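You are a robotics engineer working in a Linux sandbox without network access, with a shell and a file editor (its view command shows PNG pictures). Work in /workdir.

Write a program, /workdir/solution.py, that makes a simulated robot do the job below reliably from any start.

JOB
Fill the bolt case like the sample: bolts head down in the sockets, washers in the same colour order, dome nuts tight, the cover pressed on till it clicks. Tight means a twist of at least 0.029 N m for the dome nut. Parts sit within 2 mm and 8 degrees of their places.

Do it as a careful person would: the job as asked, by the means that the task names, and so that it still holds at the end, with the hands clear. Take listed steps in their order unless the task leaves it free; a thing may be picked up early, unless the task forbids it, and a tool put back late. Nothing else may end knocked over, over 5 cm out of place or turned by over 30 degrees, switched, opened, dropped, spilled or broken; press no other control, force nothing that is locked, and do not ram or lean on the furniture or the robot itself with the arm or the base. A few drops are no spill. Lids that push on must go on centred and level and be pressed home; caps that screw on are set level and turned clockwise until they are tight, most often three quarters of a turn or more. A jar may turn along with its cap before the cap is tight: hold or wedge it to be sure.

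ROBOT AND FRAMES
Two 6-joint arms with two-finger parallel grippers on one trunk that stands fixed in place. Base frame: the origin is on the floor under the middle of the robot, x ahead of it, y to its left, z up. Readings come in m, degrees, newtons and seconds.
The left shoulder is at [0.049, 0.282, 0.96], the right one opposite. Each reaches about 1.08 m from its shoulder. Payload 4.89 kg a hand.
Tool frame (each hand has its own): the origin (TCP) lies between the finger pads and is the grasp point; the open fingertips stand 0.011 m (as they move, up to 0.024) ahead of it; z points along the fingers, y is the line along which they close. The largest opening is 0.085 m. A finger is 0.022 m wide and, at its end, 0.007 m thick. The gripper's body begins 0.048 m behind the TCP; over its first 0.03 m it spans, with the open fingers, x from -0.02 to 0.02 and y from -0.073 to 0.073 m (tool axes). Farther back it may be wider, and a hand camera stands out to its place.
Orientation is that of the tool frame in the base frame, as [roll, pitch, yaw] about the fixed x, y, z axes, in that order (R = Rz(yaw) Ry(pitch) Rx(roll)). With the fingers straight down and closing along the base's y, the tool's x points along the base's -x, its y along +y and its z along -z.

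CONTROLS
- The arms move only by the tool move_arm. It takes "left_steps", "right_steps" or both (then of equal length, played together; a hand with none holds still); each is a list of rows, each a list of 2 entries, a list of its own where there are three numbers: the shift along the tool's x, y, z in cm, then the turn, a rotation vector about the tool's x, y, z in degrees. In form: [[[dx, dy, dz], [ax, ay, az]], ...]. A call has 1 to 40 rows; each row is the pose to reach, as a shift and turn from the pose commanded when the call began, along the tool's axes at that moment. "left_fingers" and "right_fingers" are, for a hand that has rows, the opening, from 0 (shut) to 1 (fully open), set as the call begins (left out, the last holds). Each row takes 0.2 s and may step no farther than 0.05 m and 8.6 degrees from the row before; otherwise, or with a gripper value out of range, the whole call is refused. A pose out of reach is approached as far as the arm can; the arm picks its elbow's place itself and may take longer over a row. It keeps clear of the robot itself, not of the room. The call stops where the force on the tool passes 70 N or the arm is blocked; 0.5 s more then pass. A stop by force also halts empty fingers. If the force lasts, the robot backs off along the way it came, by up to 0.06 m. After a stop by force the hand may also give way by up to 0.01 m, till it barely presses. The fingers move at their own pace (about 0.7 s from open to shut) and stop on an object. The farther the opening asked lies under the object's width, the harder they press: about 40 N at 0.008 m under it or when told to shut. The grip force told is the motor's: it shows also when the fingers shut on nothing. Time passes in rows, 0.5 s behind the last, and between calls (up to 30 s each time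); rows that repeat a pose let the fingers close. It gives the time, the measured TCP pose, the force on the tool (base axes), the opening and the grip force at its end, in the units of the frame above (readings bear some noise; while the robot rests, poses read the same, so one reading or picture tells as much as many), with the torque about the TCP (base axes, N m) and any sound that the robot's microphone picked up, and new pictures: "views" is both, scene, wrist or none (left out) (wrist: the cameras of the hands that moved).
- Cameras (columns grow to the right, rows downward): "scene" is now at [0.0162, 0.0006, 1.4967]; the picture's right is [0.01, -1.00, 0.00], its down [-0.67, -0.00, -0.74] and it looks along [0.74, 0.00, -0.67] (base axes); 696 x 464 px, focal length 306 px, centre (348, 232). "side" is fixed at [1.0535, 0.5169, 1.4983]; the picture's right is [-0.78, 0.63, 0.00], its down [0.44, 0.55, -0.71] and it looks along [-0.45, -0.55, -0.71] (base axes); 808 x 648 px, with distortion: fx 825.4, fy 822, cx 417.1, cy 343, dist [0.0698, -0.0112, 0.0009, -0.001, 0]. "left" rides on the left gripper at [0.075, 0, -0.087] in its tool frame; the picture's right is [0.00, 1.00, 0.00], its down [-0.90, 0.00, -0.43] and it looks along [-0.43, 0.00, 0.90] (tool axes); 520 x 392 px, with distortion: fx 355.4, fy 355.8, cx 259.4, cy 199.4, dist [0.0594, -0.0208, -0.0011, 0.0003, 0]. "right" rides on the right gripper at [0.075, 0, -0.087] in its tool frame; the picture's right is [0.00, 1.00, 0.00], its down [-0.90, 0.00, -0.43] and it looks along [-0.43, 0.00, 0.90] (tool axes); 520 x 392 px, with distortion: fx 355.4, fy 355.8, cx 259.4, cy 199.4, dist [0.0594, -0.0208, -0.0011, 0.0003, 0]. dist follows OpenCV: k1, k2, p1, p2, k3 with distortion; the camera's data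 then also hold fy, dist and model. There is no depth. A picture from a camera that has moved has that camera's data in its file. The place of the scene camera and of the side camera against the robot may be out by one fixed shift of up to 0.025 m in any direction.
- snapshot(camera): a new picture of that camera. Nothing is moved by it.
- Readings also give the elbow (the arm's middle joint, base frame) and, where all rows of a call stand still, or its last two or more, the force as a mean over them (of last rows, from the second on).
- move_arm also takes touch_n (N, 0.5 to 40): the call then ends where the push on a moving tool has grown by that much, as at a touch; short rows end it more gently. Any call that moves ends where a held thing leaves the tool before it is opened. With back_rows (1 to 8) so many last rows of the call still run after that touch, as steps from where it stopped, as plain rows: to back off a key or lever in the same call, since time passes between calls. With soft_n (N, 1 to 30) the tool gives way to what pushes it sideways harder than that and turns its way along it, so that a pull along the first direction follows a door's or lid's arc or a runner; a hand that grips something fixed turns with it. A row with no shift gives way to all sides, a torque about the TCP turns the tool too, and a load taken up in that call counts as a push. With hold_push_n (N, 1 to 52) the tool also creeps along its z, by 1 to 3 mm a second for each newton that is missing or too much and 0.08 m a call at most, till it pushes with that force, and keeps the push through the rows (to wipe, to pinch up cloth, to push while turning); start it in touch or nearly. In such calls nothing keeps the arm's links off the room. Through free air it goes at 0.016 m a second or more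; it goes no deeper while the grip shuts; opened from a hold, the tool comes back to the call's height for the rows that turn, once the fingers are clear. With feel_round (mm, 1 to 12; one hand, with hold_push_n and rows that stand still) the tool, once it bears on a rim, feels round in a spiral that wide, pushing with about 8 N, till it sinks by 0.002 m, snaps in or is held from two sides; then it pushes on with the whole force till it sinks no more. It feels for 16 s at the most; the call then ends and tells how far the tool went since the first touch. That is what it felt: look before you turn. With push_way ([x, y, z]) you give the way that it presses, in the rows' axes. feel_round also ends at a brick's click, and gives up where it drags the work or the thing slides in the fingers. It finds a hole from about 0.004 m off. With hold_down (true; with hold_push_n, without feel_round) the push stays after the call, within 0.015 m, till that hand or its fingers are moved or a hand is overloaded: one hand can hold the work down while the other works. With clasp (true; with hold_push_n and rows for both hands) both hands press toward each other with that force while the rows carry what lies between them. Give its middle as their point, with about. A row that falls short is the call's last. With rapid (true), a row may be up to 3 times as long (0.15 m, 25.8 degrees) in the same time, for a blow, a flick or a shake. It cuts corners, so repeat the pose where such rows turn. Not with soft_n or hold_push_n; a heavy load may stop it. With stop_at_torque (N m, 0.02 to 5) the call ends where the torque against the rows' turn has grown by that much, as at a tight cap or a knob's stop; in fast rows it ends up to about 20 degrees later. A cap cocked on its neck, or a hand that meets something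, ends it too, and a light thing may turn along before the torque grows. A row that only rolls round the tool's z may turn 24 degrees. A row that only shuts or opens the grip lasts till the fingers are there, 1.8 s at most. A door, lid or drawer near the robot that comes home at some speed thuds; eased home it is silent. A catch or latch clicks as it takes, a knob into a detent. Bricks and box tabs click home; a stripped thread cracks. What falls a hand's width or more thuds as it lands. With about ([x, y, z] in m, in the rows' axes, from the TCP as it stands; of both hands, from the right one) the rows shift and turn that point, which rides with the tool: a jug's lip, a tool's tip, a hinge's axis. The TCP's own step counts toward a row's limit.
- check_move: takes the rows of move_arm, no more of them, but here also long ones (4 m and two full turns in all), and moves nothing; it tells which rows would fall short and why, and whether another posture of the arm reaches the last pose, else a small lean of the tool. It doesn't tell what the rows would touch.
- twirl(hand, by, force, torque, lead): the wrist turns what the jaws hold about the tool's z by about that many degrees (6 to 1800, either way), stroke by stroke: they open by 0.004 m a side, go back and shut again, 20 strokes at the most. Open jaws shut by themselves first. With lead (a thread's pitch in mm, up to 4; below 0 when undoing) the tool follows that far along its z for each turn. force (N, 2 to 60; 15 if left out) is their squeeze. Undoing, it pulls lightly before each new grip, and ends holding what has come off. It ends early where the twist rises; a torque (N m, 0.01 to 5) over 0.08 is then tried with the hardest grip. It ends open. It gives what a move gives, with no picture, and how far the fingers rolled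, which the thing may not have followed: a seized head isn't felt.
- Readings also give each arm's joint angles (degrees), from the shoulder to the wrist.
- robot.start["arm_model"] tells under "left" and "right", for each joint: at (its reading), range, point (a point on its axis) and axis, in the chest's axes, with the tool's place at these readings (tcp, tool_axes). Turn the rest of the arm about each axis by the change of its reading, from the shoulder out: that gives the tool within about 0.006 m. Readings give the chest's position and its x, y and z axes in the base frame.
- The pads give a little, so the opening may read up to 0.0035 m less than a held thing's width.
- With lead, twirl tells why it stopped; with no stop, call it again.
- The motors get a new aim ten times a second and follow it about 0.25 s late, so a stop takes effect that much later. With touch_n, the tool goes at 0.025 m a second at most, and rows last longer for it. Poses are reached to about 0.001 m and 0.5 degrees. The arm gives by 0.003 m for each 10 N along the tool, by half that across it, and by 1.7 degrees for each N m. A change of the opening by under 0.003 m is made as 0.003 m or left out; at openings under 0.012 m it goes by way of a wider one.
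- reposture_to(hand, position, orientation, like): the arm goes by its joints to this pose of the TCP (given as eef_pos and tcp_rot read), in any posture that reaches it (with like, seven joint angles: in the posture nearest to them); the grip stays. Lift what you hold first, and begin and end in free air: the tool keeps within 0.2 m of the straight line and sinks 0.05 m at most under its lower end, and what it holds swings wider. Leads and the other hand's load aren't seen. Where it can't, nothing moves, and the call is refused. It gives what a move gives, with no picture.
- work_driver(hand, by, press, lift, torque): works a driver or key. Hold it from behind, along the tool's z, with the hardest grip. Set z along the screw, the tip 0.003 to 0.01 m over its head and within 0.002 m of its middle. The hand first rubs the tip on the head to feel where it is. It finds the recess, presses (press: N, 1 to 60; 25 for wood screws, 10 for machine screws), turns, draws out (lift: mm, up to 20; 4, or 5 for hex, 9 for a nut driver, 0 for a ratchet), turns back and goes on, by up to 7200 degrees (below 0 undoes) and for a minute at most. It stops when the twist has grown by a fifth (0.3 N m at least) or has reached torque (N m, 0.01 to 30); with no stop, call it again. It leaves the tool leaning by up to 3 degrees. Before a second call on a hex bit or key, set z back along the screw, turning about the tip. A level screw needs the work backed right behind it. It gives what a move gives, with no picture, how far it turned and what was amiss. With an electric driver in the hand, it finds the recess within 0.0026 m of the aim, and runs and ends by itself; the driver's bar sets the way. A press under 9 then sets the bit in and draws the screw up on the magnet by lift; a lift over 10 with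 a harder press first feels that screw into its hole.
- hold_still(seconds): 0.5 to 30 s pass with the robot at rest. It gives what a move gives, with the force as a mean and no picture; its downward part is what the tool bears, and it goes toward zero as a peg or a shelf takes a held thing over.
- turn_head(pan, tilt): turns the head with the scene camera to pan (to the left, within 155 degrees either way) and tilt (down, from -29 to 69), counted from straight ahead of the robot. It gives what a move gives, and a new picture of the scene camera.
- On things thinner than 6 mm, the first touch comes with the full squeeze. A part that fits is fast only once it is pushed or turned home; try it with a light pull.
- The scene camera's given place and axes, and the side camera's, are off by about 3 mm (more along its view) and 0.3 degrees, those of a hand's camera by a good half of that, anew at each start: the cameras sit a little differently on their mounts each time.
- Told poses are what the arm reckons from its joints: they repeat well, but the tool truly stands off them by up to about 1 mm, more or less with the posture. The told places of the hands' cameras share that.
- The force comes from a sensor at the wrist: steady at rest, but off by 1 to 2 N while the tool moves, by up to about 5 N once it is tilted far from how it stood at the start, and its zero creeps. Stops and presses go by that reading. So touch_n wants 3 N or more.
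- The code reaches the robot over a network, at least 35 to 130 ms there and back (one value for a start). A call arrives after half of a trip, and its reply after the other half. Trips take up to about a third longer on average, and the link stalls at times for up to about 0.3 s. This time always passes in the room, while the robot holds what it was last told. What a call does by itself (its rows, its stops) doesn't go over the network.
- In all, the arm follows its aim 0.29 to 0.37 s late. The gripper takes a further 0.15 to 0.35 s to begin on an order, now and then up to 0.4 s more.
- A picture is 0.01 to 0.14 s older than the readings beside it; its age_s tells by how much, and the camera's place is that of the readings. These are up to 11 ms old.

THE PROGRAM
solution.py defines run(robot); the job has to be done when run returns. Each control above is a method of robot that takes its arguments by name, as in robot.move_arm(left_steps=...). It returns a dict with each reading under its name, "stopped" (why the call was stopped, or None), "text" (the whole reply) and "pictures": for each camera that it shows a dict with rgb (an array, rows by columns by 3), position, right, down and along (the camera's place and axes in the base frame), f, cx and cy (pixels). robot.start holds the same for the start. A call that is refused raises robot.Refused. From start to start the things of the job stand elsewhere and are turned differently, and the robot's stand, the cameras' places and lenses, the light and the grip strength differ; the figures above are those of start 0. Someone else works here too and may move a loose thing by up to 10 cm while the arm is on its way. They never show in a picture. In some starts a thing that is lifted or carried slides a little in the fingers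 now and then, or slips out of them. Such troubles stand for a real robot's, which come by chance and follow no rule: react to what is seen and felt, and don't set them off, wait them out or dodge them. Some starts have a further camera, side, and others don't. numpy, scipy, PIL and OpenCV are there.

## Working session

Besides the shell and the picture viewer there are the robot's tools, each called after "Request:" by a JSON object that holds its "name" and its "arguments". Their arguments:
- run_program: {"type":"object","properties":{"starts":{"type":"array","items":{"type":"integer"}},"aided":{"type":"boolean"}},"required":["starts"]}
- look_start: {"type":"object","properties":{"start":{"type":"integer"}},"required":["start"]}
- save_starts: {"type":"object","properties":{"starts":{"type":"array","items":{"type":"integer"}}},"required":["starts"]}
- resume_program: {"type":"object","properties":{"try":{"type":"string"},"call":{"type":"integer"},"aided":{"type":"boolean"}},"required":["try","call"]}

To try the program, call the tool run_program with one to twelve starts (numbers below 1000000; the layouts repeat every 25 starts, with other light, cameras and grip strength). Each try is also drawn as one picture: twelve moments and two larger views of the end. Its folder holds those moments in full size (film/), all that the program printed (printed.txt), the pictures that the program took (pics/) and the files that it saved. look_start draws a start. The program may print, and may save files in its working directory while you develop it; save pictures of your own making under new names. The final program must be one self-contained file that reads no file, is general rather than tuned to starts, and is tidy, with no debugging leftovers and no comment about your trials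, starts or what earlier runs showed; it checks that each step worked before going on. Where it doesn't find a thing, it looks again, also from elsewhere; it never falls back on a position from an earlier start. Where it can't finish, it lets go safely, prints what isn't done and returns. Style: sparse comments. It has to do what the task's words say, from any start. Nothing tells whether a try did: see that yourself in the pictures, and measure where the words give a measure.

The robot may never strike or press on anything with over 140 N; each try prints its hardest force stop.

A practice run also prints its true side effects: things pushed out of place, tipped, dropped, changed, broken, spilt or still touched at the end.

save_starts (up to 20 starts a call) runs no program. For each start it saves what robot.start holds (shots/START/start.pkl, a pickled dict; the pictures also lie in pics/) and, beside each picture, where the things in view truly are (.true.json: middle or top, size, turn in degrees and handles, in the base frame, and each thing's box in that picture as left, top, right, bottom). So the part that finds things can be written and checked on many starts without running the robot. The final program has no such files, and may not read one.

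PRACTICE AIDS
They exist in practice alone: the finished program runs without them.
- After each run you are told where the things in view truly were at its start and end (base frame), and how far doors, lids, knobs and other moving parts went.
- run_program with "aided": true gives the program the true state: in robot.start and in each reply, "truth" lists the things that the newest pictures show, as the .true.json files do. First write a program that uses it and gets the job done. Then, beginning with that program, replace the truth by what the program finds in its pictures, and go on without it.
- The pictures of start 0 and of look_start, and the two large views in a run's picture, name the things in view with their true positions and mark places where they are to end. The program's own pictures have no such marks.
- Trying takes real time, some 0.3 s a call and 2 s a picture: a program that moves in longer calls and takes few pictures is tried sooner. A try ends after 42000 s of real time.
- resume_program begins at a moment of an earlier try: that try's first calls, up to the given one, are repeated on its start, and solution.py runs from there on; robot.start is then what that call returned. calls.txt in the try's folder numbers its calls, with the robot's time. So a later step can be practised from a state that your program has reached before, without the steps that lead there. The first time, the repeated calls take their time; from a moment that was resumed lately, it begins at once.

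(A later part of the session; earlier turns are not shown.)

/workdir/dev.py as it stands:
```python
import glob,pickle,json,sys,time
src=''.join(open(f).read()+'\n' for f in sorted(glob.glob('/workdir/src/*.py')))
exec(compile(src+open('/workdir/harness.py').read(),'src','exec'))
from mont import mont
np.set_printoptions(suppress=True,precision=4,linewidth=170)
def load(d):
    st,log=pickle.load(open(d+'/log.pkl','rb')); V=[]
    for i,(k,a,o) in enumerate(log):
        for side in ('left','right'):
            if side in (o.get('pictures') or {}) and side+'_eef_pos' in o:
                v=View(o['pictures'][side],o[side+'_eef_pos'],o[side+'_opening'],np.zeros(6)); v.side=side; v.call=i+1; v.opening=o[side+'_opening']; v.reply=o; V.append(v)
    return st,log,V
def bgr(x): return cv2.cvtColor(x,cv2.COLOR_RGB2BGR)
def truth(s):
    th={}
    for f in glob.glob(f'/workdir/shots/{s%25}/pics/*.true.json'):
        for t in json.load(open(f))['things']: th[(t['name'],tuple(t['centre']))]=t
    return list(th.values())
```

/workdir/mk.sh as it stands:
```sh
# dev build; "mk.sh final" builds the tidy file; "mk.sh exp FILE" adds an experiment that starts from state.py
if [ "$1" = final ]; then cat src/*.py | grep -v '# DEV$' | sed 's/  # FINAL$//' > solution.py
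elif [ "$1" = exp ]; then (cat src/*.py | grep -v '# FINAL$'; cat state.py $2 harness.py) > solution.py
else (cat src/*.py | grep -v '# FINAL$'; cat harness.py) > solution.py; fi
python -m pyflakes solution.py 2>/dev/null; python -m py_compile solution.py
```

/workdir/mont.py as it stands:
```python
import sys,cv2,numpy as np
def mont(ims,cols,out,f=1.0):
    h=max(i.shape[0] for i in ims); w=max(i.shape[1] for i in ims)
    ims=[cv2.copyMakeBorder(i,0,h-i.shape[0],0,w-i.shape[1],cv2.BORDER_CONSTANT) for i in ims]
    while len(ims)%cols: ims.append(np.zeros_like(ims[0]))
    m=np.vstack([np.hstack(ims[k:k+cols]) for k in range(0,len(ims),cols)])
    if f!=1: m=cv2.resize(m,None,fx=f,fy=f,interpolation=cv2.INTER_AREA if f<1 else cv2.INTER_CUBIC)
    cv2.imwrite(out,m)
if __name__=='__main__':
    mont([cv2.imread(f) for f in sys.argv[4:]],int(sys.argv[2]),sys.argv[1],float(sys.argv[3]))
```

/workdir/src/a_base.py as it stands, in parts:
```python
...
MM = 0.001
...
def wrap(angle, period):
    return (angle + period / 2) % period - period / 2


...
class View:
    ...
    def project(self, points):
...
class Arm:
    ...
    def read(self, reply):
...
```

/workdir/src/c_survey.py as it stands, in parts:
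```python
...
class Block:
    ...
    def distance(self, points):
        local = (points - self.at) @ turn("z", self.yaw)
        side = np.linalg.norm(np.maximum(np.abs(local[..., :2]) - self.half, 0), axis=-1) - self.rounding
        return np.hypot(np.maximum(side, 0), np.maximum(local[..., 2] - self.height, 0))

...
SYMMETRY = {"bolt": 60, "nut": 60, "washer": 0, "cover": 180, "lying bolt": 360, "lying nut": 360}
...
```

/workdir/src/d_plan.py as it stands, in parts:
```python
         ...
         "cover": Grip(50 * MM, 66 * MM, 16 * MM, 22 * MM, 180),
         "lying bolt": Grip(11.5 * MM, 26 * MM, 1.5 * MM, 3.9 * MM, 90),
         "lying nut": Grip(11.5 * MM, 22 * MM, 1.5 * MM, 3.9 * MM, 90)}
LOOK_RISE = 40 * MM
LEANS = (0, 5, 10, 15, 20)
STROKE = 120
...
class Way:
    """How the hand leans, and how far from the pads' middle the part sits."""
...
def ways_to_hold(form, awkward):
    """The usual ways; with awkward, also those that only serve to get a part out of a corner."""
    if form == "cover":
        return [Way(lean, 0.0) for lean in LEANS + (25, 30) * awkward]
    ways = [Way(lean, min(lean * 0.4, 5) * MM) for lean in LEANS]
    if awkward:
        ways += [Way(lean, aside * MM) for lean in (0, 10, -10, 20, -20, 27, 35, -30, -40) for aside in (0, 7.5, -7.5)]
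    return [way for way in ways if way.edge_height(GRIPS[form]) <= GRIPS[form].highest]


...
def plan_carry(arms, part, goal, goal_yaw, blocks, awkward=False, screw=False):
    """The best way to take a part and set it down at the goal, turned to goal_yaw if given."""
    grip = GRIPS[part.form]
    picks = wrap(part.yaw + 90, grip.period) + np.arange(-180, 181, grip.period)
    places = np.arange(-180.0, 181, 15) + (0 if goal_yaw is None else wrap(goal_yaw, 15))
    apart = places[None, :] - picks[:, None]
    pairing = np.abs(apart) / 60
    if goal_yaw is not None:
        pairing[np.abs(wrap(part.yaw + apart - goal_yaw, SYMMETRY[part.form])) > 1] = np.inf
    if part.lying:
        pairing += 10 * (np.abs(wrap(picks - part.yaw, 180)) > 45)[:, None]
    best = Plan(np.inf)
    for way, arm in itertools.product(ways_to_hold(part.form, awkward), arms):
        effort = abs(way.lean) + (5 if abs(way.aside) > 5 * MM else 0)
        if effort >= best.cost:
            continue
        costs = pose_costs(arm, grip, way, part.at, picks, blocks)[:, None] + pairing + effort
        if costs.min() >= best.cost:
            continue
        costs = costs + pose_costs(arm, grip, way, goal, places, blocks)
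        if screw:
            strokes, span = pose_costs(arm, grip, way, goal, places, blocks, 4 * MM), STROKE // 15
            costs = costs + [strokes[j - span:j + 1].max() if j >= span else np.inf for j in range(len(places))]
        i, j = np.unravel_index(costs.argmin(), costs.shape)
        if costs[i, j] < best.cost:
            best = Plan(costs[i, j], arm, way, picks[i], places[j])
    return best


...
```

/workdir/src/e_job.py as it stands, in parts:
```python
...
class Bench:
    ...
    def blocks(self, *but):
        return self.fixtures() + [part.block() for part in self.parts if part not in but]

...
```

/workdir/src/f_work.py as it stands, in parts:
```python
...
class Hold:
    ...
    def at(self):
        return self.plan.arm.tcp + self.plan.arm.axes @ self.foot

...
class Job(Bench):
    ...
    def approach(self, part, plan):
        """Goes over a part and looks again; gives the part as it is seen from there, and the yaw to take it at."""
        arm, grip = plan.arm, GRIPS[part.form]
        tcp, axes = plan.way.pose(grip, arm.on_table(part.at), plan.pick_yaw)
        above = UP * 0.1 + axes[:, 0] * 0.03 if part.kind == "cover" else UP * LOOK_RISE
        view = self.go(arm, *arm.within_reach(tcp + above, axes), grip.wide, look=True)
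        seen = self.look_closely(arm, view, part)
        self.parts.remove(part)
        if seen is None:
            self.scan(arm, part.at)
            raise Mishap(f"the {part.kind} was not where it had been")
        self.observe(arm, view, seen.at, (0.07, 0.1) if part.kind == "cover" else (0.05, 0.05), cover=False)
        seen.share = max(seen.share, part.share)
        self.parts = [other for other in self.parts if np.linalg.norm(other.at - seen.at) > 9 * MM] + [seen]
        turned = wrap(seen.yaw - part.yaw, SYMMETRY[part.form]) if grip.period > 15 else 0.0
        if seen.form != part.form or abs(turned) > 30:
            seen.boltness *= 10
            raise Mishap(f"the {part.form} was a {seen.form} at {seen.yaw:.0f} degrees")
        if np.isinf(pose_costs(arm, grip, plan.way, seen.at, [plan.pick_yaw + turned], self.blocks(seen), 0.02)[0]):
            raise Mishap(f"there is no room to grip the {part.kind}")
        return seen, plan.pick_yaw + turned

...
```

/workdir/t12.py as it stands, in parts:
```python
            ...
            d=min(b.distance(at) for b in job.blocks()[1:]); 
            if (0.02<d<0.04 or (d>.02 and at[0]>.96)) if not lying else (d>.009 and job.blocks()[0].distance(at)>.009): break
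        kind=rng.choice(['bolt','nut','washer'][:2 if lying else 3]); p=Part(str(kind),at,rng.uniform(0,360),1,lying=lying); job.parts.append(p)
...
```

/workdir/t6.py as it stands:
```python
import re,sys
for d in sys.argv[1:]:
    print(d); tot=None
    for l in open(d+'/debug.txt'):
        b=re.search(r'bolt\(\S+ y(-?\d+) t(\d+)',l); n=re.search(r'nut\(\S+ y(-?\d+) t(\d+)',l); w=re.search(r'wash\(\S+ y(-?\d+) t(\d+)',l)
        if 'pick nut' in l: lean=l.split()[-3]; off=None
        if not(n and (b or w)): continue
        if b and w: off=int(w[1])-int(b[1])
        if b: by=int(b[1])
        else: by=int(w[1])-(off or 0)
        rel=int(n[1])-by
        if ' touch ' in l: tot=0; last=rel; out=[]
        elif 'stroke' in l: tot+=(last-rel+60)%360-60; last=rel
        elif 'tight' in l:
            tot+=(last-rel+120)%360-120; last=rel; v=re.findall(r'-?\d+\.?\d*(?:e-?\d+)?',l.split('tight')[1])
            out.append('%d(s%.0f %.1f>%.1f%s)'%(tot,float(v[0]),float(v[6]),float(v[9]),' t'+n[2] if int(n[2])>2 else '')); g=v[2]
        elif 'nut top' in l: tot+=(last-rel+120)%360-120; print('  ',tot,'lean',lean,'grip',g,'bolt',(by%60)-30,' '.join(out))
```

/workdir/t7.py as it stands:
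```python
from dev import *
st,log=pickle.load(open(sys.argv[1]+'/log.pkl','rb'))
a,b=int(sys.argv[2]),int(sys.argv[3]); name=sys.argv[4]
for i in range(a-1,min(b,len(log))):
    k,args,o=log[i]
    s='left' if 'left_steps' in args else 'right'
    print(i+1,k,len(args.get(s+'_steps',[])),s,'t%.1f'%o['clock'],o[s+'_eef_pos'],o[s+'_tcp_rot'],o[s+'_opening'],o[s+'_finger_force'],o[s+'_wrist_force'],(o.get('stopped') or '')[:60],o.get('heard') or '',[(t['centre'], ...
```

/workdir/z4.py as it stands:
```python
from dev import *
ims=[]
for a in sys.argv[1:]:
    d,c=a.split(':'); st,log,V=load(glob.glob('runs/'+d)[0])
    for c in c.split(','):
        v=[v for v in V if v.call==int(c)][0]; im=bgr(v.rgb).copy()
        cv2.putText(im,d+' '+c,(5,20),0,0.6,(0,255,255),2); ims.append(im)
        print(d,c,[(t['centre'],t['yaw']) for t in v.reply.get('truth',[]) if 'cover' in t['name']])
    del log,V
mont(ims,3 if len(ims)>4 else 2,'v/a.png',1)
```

```bash
cd /workdir && python - <<'E'
p='/workdir/src/d_plan.py'; s=open(p).read()
s=s.replace("3.9 * MM, 90)","3.9 * MM, 15)")
s=s.replace("LEANS = (0, 5, 10, 15, 20)","LEANS = (0, 5, 10, 15, 20, 25, 30)")
s=s.replace("[Way(lean, 0.0) for lean in LEANS + (25, 30) * awkward]","[Way(lean, 0.0) for lean in LEANS]")
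s=s.replace("pairing += 10 * (np.abs(wrap(picks - part.yaw, 180)) > 45)[:, None]","pairing += (np.abs(wrap(picks - part.yaw, 180)) / 9 + np.abs(wrap(picks - part.yaw, 90)) / 2)[:, None]")
s=s.replace("effort = abs(way.lean) + (5 if abs(way.aside) > 5 * MM else 0)","effort = abs(way.lean) + 3 * max(abs(way.lean) - 20, 0) + (5 if abs(way.aside) > 5 * MM else 0)")
open(p,'w').write(s)
p='/workdir/src/f_work.py'; s=open(p).read()
s=s.replace("turned = wrap(seen.yaw - part.yaw, SYMMETRY[part.form]) if grip.period > 15 else 0.0",'turned = 0.0 if part.form in ("bolt", "washer") else wrap(seen.yaw - part.yaw, SYMMETRY[part.form])')
open(p,'w').write(s)
s=open('t12.py').read()
s=s.replace("if (0.02<d<0.04 or (d>.02 and at[0]>.96)) if","if ((0.02<d<0.04 or (d>.02 and at[0]>.96)) and job.blocks()[0].distance(at)>.012) if")
open('t12.py','w').write(s)
E
python t12.py sockets | tail -8; (OMP_NUM_THREADS=1 python t12.py up 1 300 & OMP_NUM_THREADS=1 python t12.py lying 1 150; wait)
```

```text
0.9 -0.105 r0 r0 r5 r5 | r0 r0 r5 r5 | r0 r0 r5 r10 | r0 |
0.9 -0.055 r0 r5 r5 l10 | r0 r5 r5 l10 | r0 r5 r10 l20 | r10 |
0.9 -0.005 r5 r10 l10 l5 | r5 r10 l10 l5 | r5 r15 l15 l10 | l20 |
0.9 0.045 l10 l10 l5 l0 | l10 l10 l5 l0 | l20 l15 l5 l0 | l10 |
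0.92 -0.105 r0 r5 r5 r10 | r0 r5 r5 r10 | r0 r5 r10 r20 | r10 |
0.92 -0.055 r5 r10 r10 l15 | r5 r10 r10 l15 | r5 r15 r25 l30 | r20 |
0.92 -0.005 r10 r15 l15 l10 | r10 r15 l15 l10 | r15 r25 l25 l20 | NO |
0.92 0.045 l15 l15 l10 l5 | l15 l10 l10 l5 | l30 l25 l15 l10 | NO |
washer [ 0.9   -0.055] [-0.038  0.122] 36 a washer is out of reach []
nut [ 0.9   -0.105] [0.125 0.115] 324 a nut is out of reach []
bolt [ 0.9   -0.055] [0.122 0.11 ] 211 a bolt is out of reach []
washer [ 0.9   -0.055] [ 0.113 -0.112] 180 a washer is out of reach []
nut [ 0.9   -0.005] [0.047 0.022] 13 a nut is out of reach []
nut [ 0.9   -0.005] [ 0.087 -0.111] 272 a nut is out of reach []
Counter({'self': 263, 'self self': 31, 'FAIL': 6, (20, 5): 6, (27, 8): 5, (10, 0): 4, (15, 5): 3, (25, 5): 2, (-10, 0): 2, (35, 8): 2, (0, -8): 1, (-40, -8): 1, (10, -8): 1, (0, 8): 1, (10, 4): 1, (-30, 0): 1, (30, 5): 1}) 21.46364688873291
lying nut [ 0.9   -0.055] [ 0.054 -0.03 ] 71 a nut is out of reach []
lying nut [0.9   0.045] [ 0.052 -0.034] 40 a nut is out of reach []
lying bolt [ 0.8   -0.055] [ 0.057 -0.067] 231 a bolt is out of reach []
lying bolt [ 0.9   -0.005] [ 0.053 -0.027] 4 a bolt is out of reach []
lying bolt [ 0.9   -0.105] [0.088 0.107] 49 a bolt is out of reach []
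lying bolt [ 0.9   -0.005] [ 0.094 -0.099] 71 a bolt is out of reach []
lying bolt [ 0.9   -0.005] [ 0.087 -0.108] 272 a bolt is out of reach []
lying bolt [ 0.9   -0.105] [0.055 0.082] 217 a bolt is out of reach []
lying nut [0.9   0.045] [ 0.057 -0.02 ] 220 a nut is out of reach []
Counter({'self stand self': 125, (0, 0): 64, (0, -8): 22, 'stand self': 13, 'FAIL': 9, (0, 8): 9, (20, 5): 8, (15, 5): 7, (10, 4): 4, (5, 2): 4, 'cover self stand self': 3, (10, 0): 3, (10, 8): 2, (35, 8): 2, (27, 8): 2, (-10, -8): 1, (-30, -8): 1, (-10, 0): 1, (20, 8): 1}) 52.87406802177429
```

```bash
cd /workdir && sh mk.sh && cp -r src src_027
```

```text
(no output)
```

Request:
{"name": "run_program", "arguments": {"starts": [16,20,21,9], "aided": true}}

```text
start 16: the program ran to its end; ended at 717 s after 161 calls; force stops 0; side effects: none; picture: runs/027_start16/film.png
truly, at the start (base frame, m): short plate bolt middle [0.911, 0.19, 0.808], turned -94.0 degrees; blue trim washer middle [0.828, 0.235, 0.803], turned 81.0 degrees; short plate bolt middle [0.896, 0.316, 0.808], turned -26.0 degrees; red trim washer middle [0.771, 0.398, 0.803], turned 50.0 degrees; short plate bolt middle [0.847, -0.006, 0.808], turned 161.0 degrees; purple trim washer middle [0.68, 0.271, 0.803], turned 20.0 degrees; short plate bolt middle [0.906, -0.081, 0.808], turned 97.0 degrees; green trim washer middle [0.84, 0.179, 0.803], turned -135.0 degrees; dome nut middle [0.792, 0.245, 0.806], turned 65.0 degrees; dome nut middle [0.848, -0.111, 0.806], turned 4.0 degrees; dome nut middle [0.719, -0.111, 0.806], turned -50.0 degrees; dome nut middle [0.869, -0.19, 0.806], turned 21.0 degrees; clear case cover middle [0.694, 0.063, 0.817], turned -83.0 degrees; bolt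 case tray middle [0.8, 0.045, 0.81], turned -90.0 degrees
truly, at the end (base frame, m): short plate bolt middle [0.8, 0.026, 0.821], turned -152.0 degrees; blue trim washer middle [0.828, 0.235, 0.803], turned 81.0 degrees; short plate bolt middle [0.8, -0.012, 0.821], turned -30.0 degrees; red trim washer middle [0.771, 0.398, 0.803], turned 50.0 degrees; short plate bolt middle [0.8, 0.102, 0.821], turned -149.0 degrees; purple trim washer middle [0.729, 0.172, 0.81], turned 144.0 degrees; short plate bolt middle [0.8, 0.064, 0.821], turned 32.0 degrees; green trim washer middle [0.8, -0.012, 0.82], turned -90.0 degrees; dome nut middle [0.792, 0.245, 0.806], turned 65.0 degrees; dome nut middle [0.848, -0.111, 0.806], turned 4.0 degrees; dome nut middle [0.719, -0.111, 0.806], turned -50.0 degrees; dome nut middle [0.869, -0.19, 0.806], turned 21.0 degrees; clear case cover middle [0.694, 0.063, 0.817], turned -83.0 degrees
truly, parts that move: parcel scale tare button slides from 0 (shut) to 2 (open) mm: -0 at the start, -0 to -0 on the way, -0 at the end; navy box lid turns from 0 (shut) to 150 (open) degrees: -0 at the start, -0 to -0 on the way, -0 at the end
Stopped: the part was not found. Not done: washer 2, washer 3, washer 4, nut 1, nut 2, nut 3, nut 4, set the cover on, press the cover home.

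start 20: the program ran to its end; ended at 1057 s after 422 calls; force stops 0; side effects: none; picture: runs/027_start20/film.png
truly, at the start (base frame, m): short plate bolt middle [0.797, 0.202, 0.808], turned -97.0 degrees; blue trim washer middle [0.966, 0.177, 0.803], turned -173.0 degrees; short plate bolt middle [0.918, 0.18, 0.808], turned -32.0 degrees; red trim washer middle [0.873, 0.281, 0.803], turned -175.0 degrees; short plate bolt middle [0.811, 0.25, 0.808], turned -80.0 degrees; purple trim washer middle [0.865, 0.321, 0.803], turned -13.0 degrees; short plate bolt middle [0.958, 0.247, 0.808], turned -74.0 degrees; green trim washer middle [0.816, 0.34, 0.803], turned -122.0 degrees; dome nut middle [0.781, -0.06, 0.806], turned 84.0 degrees; dome nut middle [0.853, -0.116, 0.806], turned -103.0 degrees; dome nut middle [0.888, -0.094, 0.806], turned -74.0 degrees; dome nut middle [0.913, -0.137, 0.806], turned 105.0 degrees; clear case cover middle [0.813, 0.072, 0.817], turned -97.0 degrees
truly, at the end (base frame, m): short plate bolt middle [0.9, 0.064, 0.821], turned 146.0 degrees; blue trim washer middle [0.901, 0.102, 0.82], turned 79.0 degrees; short plate bolt middle [0.9, 0.102, 0.821], turned -153.0 degrees; red trim washer middle [0.9, 0.064, 0.82], turned 54.0 degrees; short plate bolt middle [0.9, -0.012, 0.821], turned 149.0 degrees; purple trim washer middle [0.9, 0.026, 0.82], turned -140.0 degrees; short plate bolt middle [0.9, 0.026, 0.821], turned 148.0 degrees; green trim washer middle [0.9, -0.012, 0.82], turned 18.0 degrees; dome nut middle [0.9, 0.026, 0.829], turned -21.0 degrees; dome nut middle [0.9, -0.012, 0.829], turned 159.0 degrees; dome nut middle [0.9, 0.064, 0.829], turned -157.0 degrees; dome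 nut middle [0.9, 0.102, 0.829], turned 37.0 degrees; clear case cover middle [0.9, 0.045, 0.824], turned -90.0 degrees
truly, parts that move: parcel scale tare button slides from 0 (shut) to 2 (open) mm: -0 at the start, -0 to -0 on the way, -0 at the end
The case is filled and closed.

start 21: the program ran to its end; ended at 1187 s after 370 calls; force stops 0; side effects: none; picture: runs/027_start21/film.png
truly, at the start (base frame, m): short plate bolt middle [0.863, -0.121, 0.808], turned 99.0 degrees; blue trim washer middle [0.946, 0.23, 0.803], turned -136.0 degrees; short plate bolt middle [0.915, -0.107, 0.808], turned 9.0 degrees; red trim washer middle [0.947, 0.187, 0.803], turned -147.0 degrees; short plate bolt middle [0.933, 0.313, 0.808], turned 133.0 degrees; purple trim washer middle [0.807, 0.242, 0.803], turned 16.0 degrees; short plate bolt middle [0.807, 0.157, 0.808], turned -108.0 degrees; green trim washer middle [0.846, 0.157, 0.803], turned -27.0 degrees; dome nut middle [0.896, -0.142, 0.806], turned 23.0 degrees; dome nut middle [0.772, -0.14, 0.806], turned -95.0 degrees; dome nut middle [0.985, 0.156, 0.806], turned 8.0 degrees; dome nut middle [0.84, -0.077, 0.806], turned -120.0 degrees; clear case cover middle [0.811, 0.045, 0.817], turned -90.0 degrees; bolt case tray middle [0.9, 0.045, 0.81], turned -90.0 degrees
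truly, at the end (base frame, m): short plate bolt middle [0.901, -0.012, 0.821], turned -32.0 degrees; blue trim washer middle [0.901, 0.103, 0.82], turned -152.0 degrees; short plate bolt middle [0.901, 0.102, 0.821], turned 30.0 degrees; red trim washer middle [0.9, 0.064, 0.82], turned 84.0 degrees; short plate bolt middle [0.901, 0.026, 0.821], turned -31.0 degrees; purple trim washer middle [0.901, 0.026, 0.82], turned -118.0 degrees; short plate bolt middle [0.9, 0.064, 0.821], turned 147.0 degrees; green trim washer middle [0.901, -0.012, 0.82], turned -13.0 degrees; dome nut middle [0.9, 0.064, 0.829], turned -86.0 degrees; dome nut middle [0.901, 0.026, 0.829], turned 158.0 degrees; dome nut middle [0.985, 0.156, 0.806], turned 8.0 degrees; dome nut middle [0.901, -0.012, 0.829], turned 145.0 degrees; clear case cover middle [0.811, 0.045, 0.817], turned -90.0 degrees
truly, parts that move: parcel scale tare button slides from 0 (shut) to 2 (open) mm: -0 at the start, -0 to -0 on the way, -0 at the end
Stopped: a nut is out of reach. Not done: nut 4, set the cover on, press the cover home.

start 9: the program ran to its end; ended at 1016 s after 419 calls; force stops 0; side effects: none; picture: runs/027_start9/film.png
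truly, at the start (base frame, m): short plate bolt middle [0.801, 0.28, 0.808], turned -32.0 degrees; blue trim washer middle [0.738, 0.274, 0.803], turned -91.0 degrees; short plate bolt middle [0.833, 0.352, 0.808], turned 41.0 degrees; red trim washer middle [0.883, 0.162, 0.803], turned -177.0 degrees; short plate bolt middle [0.855, 0.21, 0.808], turned -26.0 degrees; purple trim washer middle [0.904, 0.247, 0.803], turned 0.0 degrees; short plate bolt middle [0.876, -0.076, 0.808], turned 111.0 degrees; green trim washer middle [0.817, 0.197, 0.803], turned 178.0 degrees; dome nut middle [0.695, -0.05, 0.806], turned -147.0 degrees; dome nut middle [0.791, -0.089, 0.806], turned 172.0 degrees; dome nut middle [0.7, -0.084, 0.806], turned 119.0 degrees; dome nut middle [0.681, -0.143, 0.806], turned -118.0 degrees; clear case cover middle [0.703, 0.076, 0.817], turned 69.0 degrees; bolt case tray middle [0.8, 0.045, 0.81], turned -90.0 degrees
truly, at the end (base frame, m): short plate bolt middle [0.8, 0.064, 0.821], turned -153.0 degrees; blue trim washer middle [0.8, 0.102, 0.82], turned 130.0 degrees; short plate bolt middle [0.8, 0.026, 0.821], turned 147.0 degrees; red trim washer middle [0.801, 0.064, 0.82], turned 136.0 degrees; short plate bolt middle [0.8, -0.012, 0.821], turned -153.0 degrees; purple trim washer middle [0.801, 0.026, 0.82], turned 96.0 degrees; short plate bolt middle [0.8, 0.102, 0.821], turned -33.0 degrees; green trim washer middle [0.8, -0.012, 0.82], turned 51.0 degrees; dome nut middle [0.8, 0.026, 0.829], turned -49.0 degrees; dome nut middle [0.8, 0.102, 0.829], turned 110.0 degrees; dome nut middle [0.8, 0.064, 0.829], turned -7.0 degrees; dome nut middle [0.8, -0.012, 0.829], turned 111.0 degrees; clear case cover middle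 [0.8, 0.045, 0.824], turned 90.0 degrees
truly, parts that move: parcel scale tare button slides from 0 (shut) to 2 (open) mm: -0 at the start, -0 to -0 on the way, -0 at the end; navy box lid turns from 0 (shut) to 150 (open) degrees: -0 at the start, -0 to -0 on the way, -0 at the end
The case is filled and closed.
```

```bash
cd /workdir && for s in 16 20 21 9; do echo == $s; grep -E 'MISHAP|STOPPED|HEARD|relay|felt|  cover \[|cover top' runs/027_start$s/debug.txt | cut -c1-150; done; python t6.py runs/027_start* | cut -c1-240
```

```text
== 16
[89] relay to [ 0.6795 -0.0548  0.8039] None
[129] HEARD thud
[129] STOPPED stopped in row 10 (left hand): the held thing left the tool; the commanded pose is now the measured one
[129] MISHAP the left arm stopped in row 10 (left hand): the held thing left the tool; the commanded pose is now the measured one
== 20
[109] STOPPED stopped in row 8 (left hand): the held thing left the tool; the commanded pose is now the measured one
[109] MISHAP the left arm stopped in row 8 (left hand): the held thing left the tool; the commanded pose is now the measured one
[414]   cover [-0.2838 -0.0714  1.11  ] [-0.1  0.3  1.6] bolt(900,64,821 y146 t0) wash(900,64,820 y54 t0) nut(900,64,829 y-157 t0) cove(900,46,825 y-9
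[419]   cover top 1.319 wash(900,26,820 y-140 t0) bolt(900,26,821 y148 t0) nut(900,26,829 y-21 t0) cove(900,45,825 y-90 t0)
[420] HEARD snap
== 21
[66] MISHAP the bolt was not where it had been
[101] MISHAP there is no room to grip the washer
[334] relay to [ 0.7696 -0.0654  0.8011] None
[339] MISHAP the grip missed the nut
[340] MISHAP there is no room to grip the nut
[340] MISHAP a nut is out of reach
[343] MISHAP a nut is out of reach
[345] MISHAP a nut is out of reach
[347] MISHAP a nut is out of reach
[349] MISHAP a nut is out of reach
[357] MISHAP a nut is out of reach
[366] MISHAP a nut is out of reach
[369] MISHAP a nut is out of reach
== 9
[410]   cover [0.2248 0.0359 1.2004] [ 0.2 -0.3  1.4] bolt(800,64,821 y-153 t0) bolt(800,26,821 y147 t0) wash(801,64,820 y136 t0) wash(800,26,820 y96 
[416]   cover top 1.2 bolt(800,26,821 y147 t0) wash(800,26,820 y96 t0) nut(800,26,829 y-49 t0) cove(800,45,825 y90 t0)
[417] HEARD snap
runs/027_start16
runs/027_start20
   1821 lean 20 grip 40.9 bolt -2 1753(s-3 1.8>1.1) 1815(s24 1.8>1.4) 1820(s15 1.3>0.9) 1821(s20 1.8>1.4)
   1820 lean 15 grip 40.7 bolt -3 1758(s-5 2.0>1.6) 1818(s24 1.9>1.4) 1820(s18 1.9>1.2) 1820(s19 1.7>1.0)
   1818 lean 20 grip 40.9 bolt -5 1758(s-3 1.3>0.9) 1815(s21 1.4>1.2) 1819(s18 1.1>0.9) 1818(s17 1.4>1.1)
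   1823 lean 30 grip 40.4 bolt -3 1757(s7 1.6>1.3) 1813(s18 1.0>0.6) 1821(s11 1.5>1.3) 1823(s18 1.8>1.4)
runs/027_start21
   1819 lean 20 grip 33.9 bolt -3 1753(s4 1.1>0.6) 1813(s19 1.4>1.2) 1819(s11 1.5>1.2) 1819(s21 1.9>1.7)
   1820 lean 15 grip 33.8 bolt -2 1753(s5 1.6>0.8) 1813(s18 1.6>1.2) 1819(s13 1.5>1.2) 1820(s19 1.7>1.5)
   1820 lean 30 grip 34.4 bolt -3 1753(s-1 1.8>1.2) 1813(s23 1.7>1.0) 1820(s10 1.9>1.8) 1820(s22 1.2>0.9)
runs/027_start9
   1821 lean 0 grip 31.5 bolt -4 1753(s3 1.7>0.9) 1813(s17 1.5>1.1) 1821(s12 2.0>1.6) 1821(s18 1.7>1.5)
   1818 lean 0 grip 32.7 bolt -3 1757(s-11 1.6>1.2) 1817(s-22 1.5>1.2) 1817(s11 1.3>1.1) 1817(s20 1.5>0.9) 1818(s19 1.3>1.1)
   1820 lean 0 grip 31.7 bolt -3 1759(s-0 1.6>0.8) 1815(s20 1.1>0.7) 1819(s17 1.4>0.9) 1820(s16 1.6>1.1)
   1821 lean 0 grip 31.7 bolt -3 1752(s4 1.8>1.1) 1813(s16 1.4>1.0) 1821(s12 1.4>1.2) 1821(s19 1.7>1.4)
```

```bash
cd /workdir && sed -n '/== nut 4/,$p' runs/027_start21/debug.txt | grep -v "sh 0\.[0-4]" | cut -c1-160 | head -30; echo; sed -n '/== washer 2/,$p' runs/027_start16/debug.txt | grep -v "sh 0\.[0-3]" | cut -c1-160 | head -30
```

```text
[334] == nut 4 829.2
[334] relay to [ 0.7696 -0.0654  0.8011] None
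[334] pick nut [986.8 156.2 799.4] yaw 8 sh 0.81 hue 0 b -0.91 left 126.6 -7.5 -40 98.44 -120
[335]   look nut [985.8 156.7 799.4] yaw 12 sh 0.62 hue 0 b -0.25
[335]       blob nut [985.8 156.7 799.4] yaw 12 sh 0.62 hue 0 b -0.24
[338]   grip 0 27.6 wash(901,103,820 y-152 t0) bolt(901,102,821 y30 t0)
[339] MISHAP the grip missed the nut
[339] pick nut [985.8 156.7 799.4] yaw 12 sh 0.81 hue 0 b -0.25 left 94.27 5 30 -78.4 30
[340] MISHAP there is no room to grip the nut
[340] MISHAP a nut is out of reach
[342]       cover cover [811.7  45.4 800.4] yaw 0 sh 0.77 hue 0 b 0.00
[342]       blob lying nut [1108.6  -42.4  800.4] yaw 279 sh 0.53 hue 0 b -0.08
[343]       blob lying nut [828.3 -34.4 800.4] yaw 349 sh 0.53 hue 0 b -0.04
[343]       blob lying nut [1053.8  -45.   800.4] yaw 87 sh 0.57 hue 0 b -0.11
[343]       blob lying nut [1111.1  -44.9  800.4] yaw 261 sh 0.53 hue 0 b -0.11
[343] MISHAP a nut is out of reach
[344]       cover cover [811.7  45.2 800.4] yaw 0 sh 0.78 hue 0 b 0.00
[344]       blob lying nut [1109.2  -41.5  800.4] yaw 78 sh 0.53 hue 0 b -0.08
[345]       blob lying nut [1053.9  -45.2  800.4] yaw 88 sh 0.55 hue 0 b -0.08
[345]       blob lying nut [1111.6  -45.2  800.4] yaw 80 sh 0.52 hue 0 b -0.10
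[345] MISHAP a nut is out of reach
[346]       cover cover [811.3  45.4 800.4] yaw 0 sh 0.78 hue 0 b 0.00
[346]       blob lying nut [1108.   -42.7  800.4] yaw 277 sh 0.53 hue 0 b -0.07
[347]       blob lying nut [828.2 -34.7 800.4] yaw 349 sh 0.51 hue 0 b -0.04
[347]       blob lying nut [1051.7  -45.5  800.4] yaw 92 sh 0.53 hue 0 b -0.06
[347]       blob lying nut [1111.4  -45.3  800.4] yaw 80 sh 0.52 hue 0 b -0.08
[347] MISHAP a nut is out of reach
[348]       cover cover [811.4  45.4 800.4] yaw -0 sh 0.78 hue 0 b 0.00
[348]       blob lying nut [1108.5  -41.5  800.4] yaw 79 sh 0.52 hue 0 b -0.06
[349]       blob lying nut [828.4 -34.4 800.4] yaw 349 sh 0.50 hue 0 b -0.03

[124] == washer 2 334.2
[124] pick washer [679.3 271.6 803.9] yaw 0 sh 0.80 hue -81 b 0.00 left 17.06 0 0 0 -15
[125]   look washer [680.3 271.7 799.7] yaw 0 sh 0.52 hue -92 b 0.00
[125]       blob washer [680.3 271.7 799.7] yaw 0 sh 0.52 hue -92 b 0.00
[128]   grip 19.9 36.6 wash(680,271,803 y20 t0)
[129] HEARD thud
[129] STOPPED stopped in row 10 (left hand): the held thing left the tool; the commanded pose is now the measured one
[129] MISHAP the left arm stopped in row 10 (left hand): the held thing left the tool; the commanded pose is now the measured one
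[130]       cover cover [693.9  61.5 799.7] yaw 6 sh 0.51 hue 0 b 0.00
[130]       blob nut [792.7 246.9 799.7] yaw 50 sh 0.61 hue 0 b -0.10
[131]       blob lying nut [703.1 139.8 799.7] yaw 9 sh 0.43 hue 0 b -0.06
[131]       blob lying bolt [719.   93.6 799.7] yaw 12 sh 0.40 hue 0 b 0.05
[131]       blob lying bolt [720.3  81.5 799.7] yaw 10 sh 0.40 hue 0 b 0.16
[131]       blob lying nut [793.  247.4 799.7] yaw 127 sh 0.55 hue 0 b -0.02
[131]       blob washer [828.  234.9 799.7] yaw 0 sh 0.51 hue -138 b 0.00
[132]       cover cover [694.   63.5 799.7] yaw 7 sh 0.64 hue 0 b 0.00
[132]       blob lying bolt [664.9 139.5 799.7] yaw 272 sh 0.52 hue 0 b 0.07
[132]       blob lying nut [658.6  82.6 799.7] yaw 192 sh 0.53 hue 0 b -0.24
[132]       blob lying bolt [677.6 -38.4 799.7] yaw 101 sh 0.46 hue 0 b 0.13
[132]       blob lying bolt [705.1 148.5 799.7] yaw 190 sh 0.41 hue 0 b 0.06
[132]       blob lying bolt [711.9  93.6 799.7] yaw 188 sh 0.47 hue 0 b 0.13
[132]       blob lying bolt [723.1  61.3 799.7] yaw -4 sh 0.49 hue 0 b 0.12
[132]       blob lying bolt [717.5  45.8 799.7] yaw 189 sh 0.51 hue 0 b 0.11
[132]       blob lying bolt [721.2  15.1 799.7] yaw 191 sh 0.55 hue 0 b 0.12
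[132]       blob washer [827.8 235.6 799.7] yaw 0 sh 0.70 hue -139 b 0.00
[132]       blob nut [ 849.2 -113.8  799.7] yaw 7 sh 0.78 hue 0 b -0.17
[134]       blob lying bolt [664.6  76.  800.4] yaw 193 sh 0.51 hue 0 b 0.07
[134]       blob lying bolt [671.2  16.8 800.4] yaw 190 sh 0.49 hue 0 b 0.04
[134]       blob lying nut [682.7 -18.9 800.4] yaw 5 sh 0.48 hue 0 b -0.00
[134]       blob nut [ 720.  -112.5  800.4] yaw 7 sh 0.72 hue 0 b -0.13
```

```bash
cd /workdir && python t7.py runs/027_start21 334 340 nut | cut -c1-230; python - <<'E'
import pickle
st,log=pickle.load(open('/workdir/runs/027_start21/log.pkl','rb'))
print(log[336][2]['text'][:900])
E
python z4.py 027_start21:335,338,340 027_start16:129,130,131 >/dev/null; grep -h " tight " runs/027_start{9,20}/debug.txt | cut -c1-100 | head -24
```

```text
334 move_arm 13 left t829.2 [0.8975, 0.0614, 0.8591] [-179.8, 5.1, 165.7] 0.0 26.1 [-0.1, 0.2, 1.2] stopped in row 11 (left hand): the force on the tool changed  [([0.9, 0.064, 0.829], -86.0, 0), ([0.901, 0.026, 0.829], 158.0, 0),
335 move_arm 25 left t831.0 [0.9025, 0.0688, 0.9183] [-179.8, 2.3, 172.4] 0.02 0.0 [-0.5, 0.3, 0.7]   [([0.9, 0.064, 0.829], -86.0, 0), ([0.901, 0.026, 0.829], 158.0, 0), ([0.985, 0.156, 0.806], 8.0, 0), ([0.901, -0.012, 0.829], 1
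336 move_arm 16 left t832.6 [0.9021, 0.0708, 0.9174] [-179.7, 2.0, 173.9] 0.02 0.1 [-0.2, 0.6, 0.4]   [([0.9, 0.064, 0.829], -86.0, 0), ([0.901, 0.026, 0.829], 158.0, 0), ([0.985, 0.156, 0.806], 8.0, 0), ([0.901, -0.012, 0.829], 1
337 move_arm 40 left t835.1 [0.9167, 0.0909, 0.8986] [-179.6, 2.4, 173.8] 0.02 0.0 [-0.2, 0.1, 0.0]   [([0.9, 0.064, 0.829], -86.0, 0), ([0.901, 0.026, 0.829], 158.0, 0), ([0.985, 0.156, 0.806], 8.0, 0), ([0.901, -0.012, 0.829], 1
338 move_arm 5 left t837.3 [0.9167, 0.0908, 0.8986] [-179.6, 2.4, 173.8] 0.0 27.6 [-0.2, 0.3, -0.3]   [([0.9, 0.064, 0.829], -86.0, 0), ([0.901, 0.026, 0.829], 158.0, 0), ([0.985, 0.156, 0.806], 8.0, 0), ([0.901, -0.012, 0.829], 1
339 move_arm 5 left t839.4 [0.9167, 0.0908, 0.8986] [-179.6, 2.4, 173.8] 0.02 0.0 [-0.6, 0.0, -0.4]   [([0.9, 0.064, 0.829], -86.0, 0), ([0.901, 0.026, 0.829], 158.0, 0), ([0.985, 0.156, 0.806], 8.0, 0), ([0.901, -0.012, 0.829], 1
340 move_arm 18 left t843.7 [0.984, 0.1644, 0.867] [179.8, 30.4, 101.3] 0.02 0.0 [-0.2, -0.7, 1.1]   [([0.9, 0.064, 0.829], -86.0, 0), ([0.901, 0.026, 0.829], 158.0, 0), ([0.985, 0.156, 0.806], 8.0, 0), ([0.901, -0.012, 0.829], 14
clock: 835.1
left_eef_pos: [0.9167, 0.0909, 0.8986]
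left_tcp_rot: [-179.6, 2.4, 173.8]
left_wrist_force: [-0.2, 0.1, 0.0]
left_moment: [-0.04, -0.05, 0.0]
left_opening: 0.02
left_finger_force: 0.0
left_joint angles: [12.6, 77.0, 0.0, 1.2, 80.5, 89.9, 6.4]
left_elbow: [0.4632, 0.3231, 1.0559]
left hand out of reach, approached as far as the arm can: row 9 (row 9: joint 3 at its end (1 is at the shoulder); short by 0.005 m and 0.0 degrees)
right_eef_pos: [0.54, -0.4202, 1.0587]
right_tcp_rot: [-180.0, 0.1, 180.0]
right_wrist_force: [0.0, -0.1, -1.6]
right_moment: [0.02, 0.02, 0.01]
right_opening: 0.0
right_finger_force: 26.5
right_joint angles: [-16.2, -3.0, 0.0, 105.3, 102.4, 90.0, -16.2]
right_elbow: [0.0413, -0.407, 1.384]
left joints allow a turn about the tool's z of: [180.0, -160.0]
chest position: [0.0001, -0.0001, 0.9601]
chest axes: [[1.0, 0.0, 0.0], [0.0, 1.0, 0.0], [0.0, 0.0, 1.
[181]    tight 2.508 0 31.7 [0.2 0.2 4.6] 1.739 [0.6464 0.1952 0.9386] bolt(800,-12,821 y-35 t0) was
[186]    tight 17.4 1 32 [0.9 0.  3.6] 1.539 [ 0.2954 -0.13    1.1385] bolt(800,-12,821 y-33 t0) was
[191]    tight 12.5 2 31.5 [0.3 0.9 7.4] 2.039 [0.3795 0.1348 1.6388] bolt(800,-12,821 y-94 t0) wash
[196]    tight 17.91 3 31.5 [0.9 0.3 7. ] 1.739 [ 0.4546 -0.1178  1.5387] bolt(800,-12,821 y-154 t0)
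[245]    tight -11.16 0 31.3 [-0.6  0.   5.9] 1.639 [0.2096 0.3974 1.2385] bolt(800,26,821 y26 t0) w
[250]    tight -22.39 0 31.7 [-0.9  0.2  5.5] 1.539 [0.0633 0.3346 1.2387] bolt(800,26,821 y-27 t0) 
[255]    tight 10.76 1 31.7 [1.2 0.8 5.1] 1.339 [ 0.0115 -0.1108  1.1392] bolt(800,26,821 y-95 t0) w
[260]    tight 19.9 2 32.2 [-0.7  0.5  5.7] 1.539 [ 0.3957 -0.3164  0.9386] bolt(800,26,821 y-153 t0
[265]    tight 19.1 3 32.7 [-0.9  0.6  5.3] 1.339 [ 0.0604 -0.1073  1.1389] bolt(800,26,821 y147 t0)
[312]    tight -0.4411 0 32.6 [-0.3  0.1  6. ] 1.639 [0.5045 0.216  0.8385] bolt(799,63,821 y-31 t0)
[317]    tight 20.11 1 32.1 [-0.9  0.9  5.7] 1.139 [0.3715 0.0777 0.7386] bolt(800,64,821 y-33 t0) w
[322]    tight 16.53 2 31.7 [0.5 0.9 5.5] 1.439 [0.5261 0.6116 0.9388] bolt(800,64,821 y-92 t0) wash
[327]    tight 16.48 3 31.7 [0.1 0.1 6.4] 1.639 [0.3713 0.0821 1.1387] bolt(800,64,821 y-153 t0) was
[373]    tight 3.596 0 32.1 [-1.1  0.2  7.4] 1.839 [0.3399 0.0506 1.1386] wash(800,102,820 y-111 t0)
[378]    tight 16.37 1 32.3 [-1.2 -0.3  4.8] 1.439 [ 0.2018 -0.2287  1.0387] wash(800,102,820 y-110 
[383]    tight 11.81 2 31.4 [ 0.9 -0.2  6.6] 1.439 [0.4323 0.3526 1.2387] wash(800,101,820 y-171 t0)
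[388]    tight 18.92 3 31.7 [0.  0.3 7. ] 1.739 [ 0.2284 -0.2616  1.4389] wash(800,101,820 y130 t0) 
[193]    tight -3.387 0 41 [-1.9  0.2  6.6] 1.848 [ 0.3096 -0.6417  1.1476] bolt(900,-12,821 y-95 t0
[198]    tight 24.2 1 40.8 [-1.5 -2.3  5.9] 1.841 [ 0.0247 -0.1764  1.3746] bolt(900,-12,821 y-93 t0
[203]    tight 14.82 2 41.1 [-1.5 -1.   5.5] 1.341 [-0.0262 -0.4231  0.8677] bolt(900,-12,821 y-154 
[208]    tight 19.86 3 40.9 [-1.9 -1.2  6.4] 1.828 [-0.2359 -0.5928  1.3609] bolt(900,-12,821 y148 t
[254]    tight -5.241 0 40.5 [-1.5 -0.2  7.4] 2.014 [ 0.6199 -0.527   1.6194] wash(900,27,820 y-22 t
[259]    tight 23.8 1 41.1 [-1.   0.6  5.2] 1.919 [ 0.3199 -0.2635  1.4167] wash(901,27,820 y-21 t0)
[264]    tight 17.76 2 40.7 [-1.5 -0.2  5.9] 1.911 [ 0.2705 -0.288   1.2137] wash(901,26,820 y-82 t0
```

View /workdir/v/a.png

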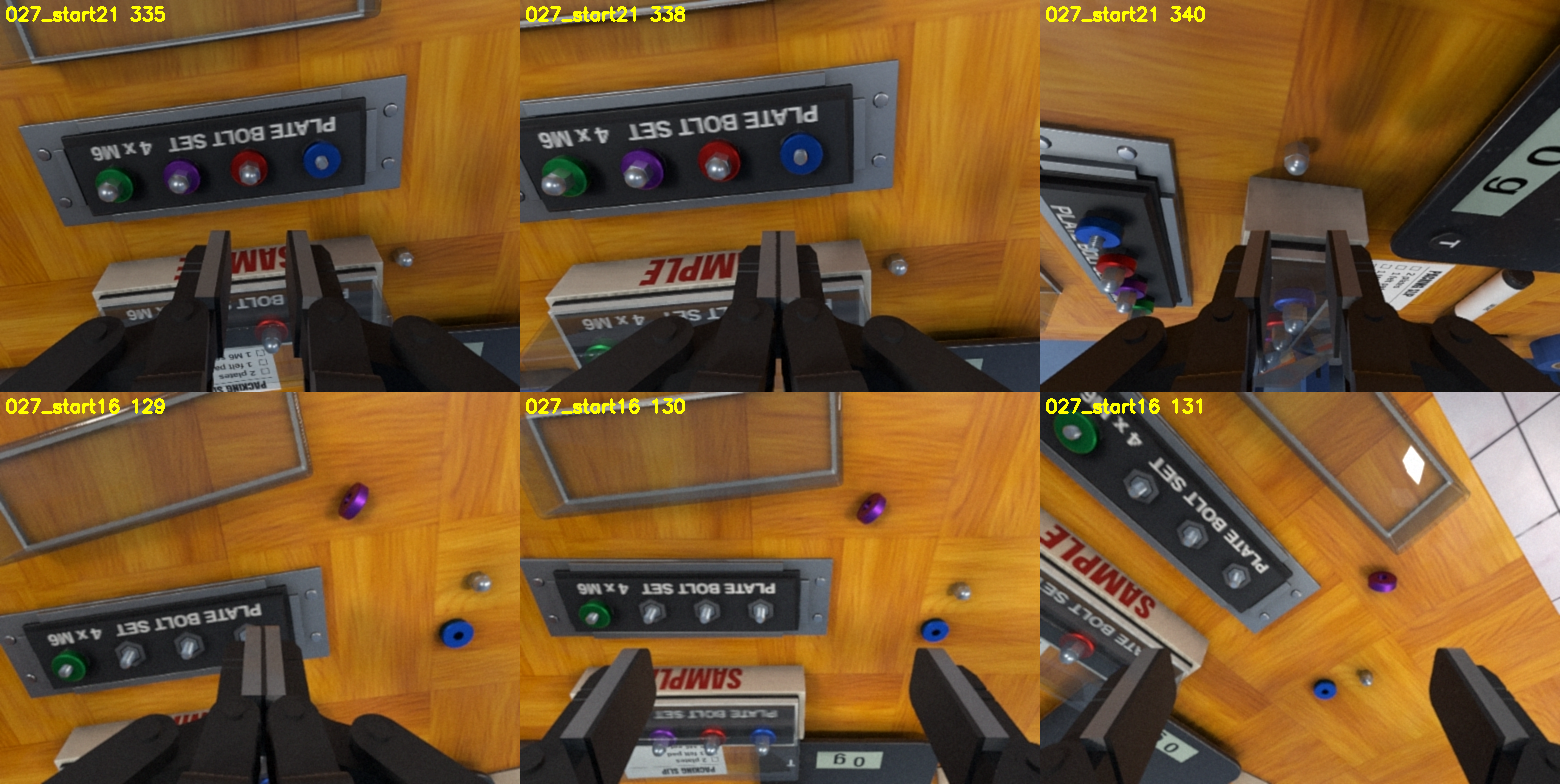

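```bash
cd /workdir && grep -l "row 17" runs/023*/debug.txt; d=$(dirname $(grep -l "row 17" runs/023*/debug.txt)); python t7.py $d 486 490 cover | cut -c1-260; tail -2 $d/printed.txt; python - $d <<'E'
from dev import *
st,log,V=load('runs/027_start16'); ims=[]
for v in V:
    if v.call<129: continue
    at=np.array([.729,.172,.81]); uv=v.project(at); d=np.linalg.norm(v.at-at)
    if 30<uv[0]<490 and 30<uv[1]<360 and len(ims)<6 and d<.3:
        c=uv.astype(int); im=cv2.resize(bgr(v.rgb)[c[1]-25:c[1]+25,c[0]-25:c[0]+25],(260,260),interpolation=cv2.INTER_CUBIC); ims.append(im)
print([t for t in V[-1].reply['truth'] if 'purple' in t['name']])
top=np.hstack(ims+[np.zeros((260,260,3),np.uint8)]*(6-len(ims)))
st,log,V=load(sys.argv[1]); W=[bgr(v.rgb) for v in V if v.call>=487][:3]
cv2.imwrite('v/a.png',np.vstack([top,np.hstack(W+[np.zeros_like(W[0])]*(3-len(W)))]))
E
python t7.py runs/027_start20 109 111 washer | cut -c1-420
```

```text
runs/023_start13/debug.txt
486 move_arm 18 right t1133.7 [0.8499, -0.1061, 0.8844] [180.0, 4.8, -90.0] 0.0483 19.0 [0.1, -0.2, 0.7]   [([0.85, -0.106, 0.864], 90.0, 0)]
487 move_arm 17 right t1137.3 [0.8478, 0.0525, 0.8575] [-179.9, 5.0, -159.3] 0.0453 0.1 [0.0, 0.3, 1.0] stopped in row 17 (right hand): the held thing left the tool  [([0.846, 0.047, 0.817], 20.0, 0)]
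488 move_arm 7 right t1139.4 [0.8478, 0.0525, 0.8571] [179.9, 5.2, -159.3] 0.0453 0.0 [0.0, 0.4, 1.1]   [([0.846, 0.047, 0.817], 20.0, 0)]
489 move_arm 3 right t1140.7 [0.8475, 0.0525, 0.8554] [180.0, 5.2, -159.3] 0.0453 0.1 [0.1, 0.3, 2.5] stopped in row 3 (right hand): the force on the tool changed  [([0.846, 0.047, 0.817], 20.0, 0)]
490 move_arm 5 right t1142.7 [0.8476, 0.0522, 0.8545] [180.0, 5.2, -159.3] 0.0561 0.1 [0.4, 0.0, 1.0]   [([0.846, 0.046, 0.817], 20.0, 0)]
Stopped: the right arm stopped in row 17 (right hand): the held thing left the tool; the commanded pose is now the measured one. Not done: set the cover on, press the cover home.
[{'name': 'purple trim washer', 'centre': [0.729, 0.172, 0.81], 'size': [0.02, 0.019, 0.006], 'yaw': 144.0, 'tilt': 90, 'foot_top_z': [0.797, 0.822]}]
109 move_arm 19 left t277.9 [0.8403, 0.2346, 0.9168] [-180.0, 10.8, 175.6] 0.0 33.4 [-0.4, 0.9, -0.4] stopped in row 8 (left hand): the held thing left the tool;   [([0.966, 0.177, 0.803], -173.0, 0), ([0.873, 0.281, 0.803], -175.0, 0), ([0.865, 0.321, 0.803], -13.0, 0), ([0.816, 0.309, 0.803], 156.0, 180)]
110 move_arm 3 left t279.3 [0.8247, 0.2347, 0.9483] [-179.9, 6.1, -179.8] 0.0853 0.1 [0.3, -0.2, -0.7]   [([0.966, 0.177, 0.803], -173.0, 0), ([0.873, 0.281, 0.803], -175.0, 0), ([0.865, 0.321, 0.803], -13.0, 0), ([0.816, 0.309, 0.803], 156.0, 180)]
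111 move_arm 8 left t289.9 [0.8147, 0.3087, 0.8661] [179.8, 9.9, -180.0] 0.0296 0.0 [0.0, 0.0, 0.4]   [([0.966, 0.177, 0.803], -173.0, 0), ([0.873, 0.281, 0.803], -175.0, 0), ([0.865, 0.321, 0.803], -13.0, 0), ([0.816, 0.309, 0.803], 156.0, 180)]Traceback (most recent call last):
  File "<stdin>", line 11, in <module>
IndexError: list index out of range
```

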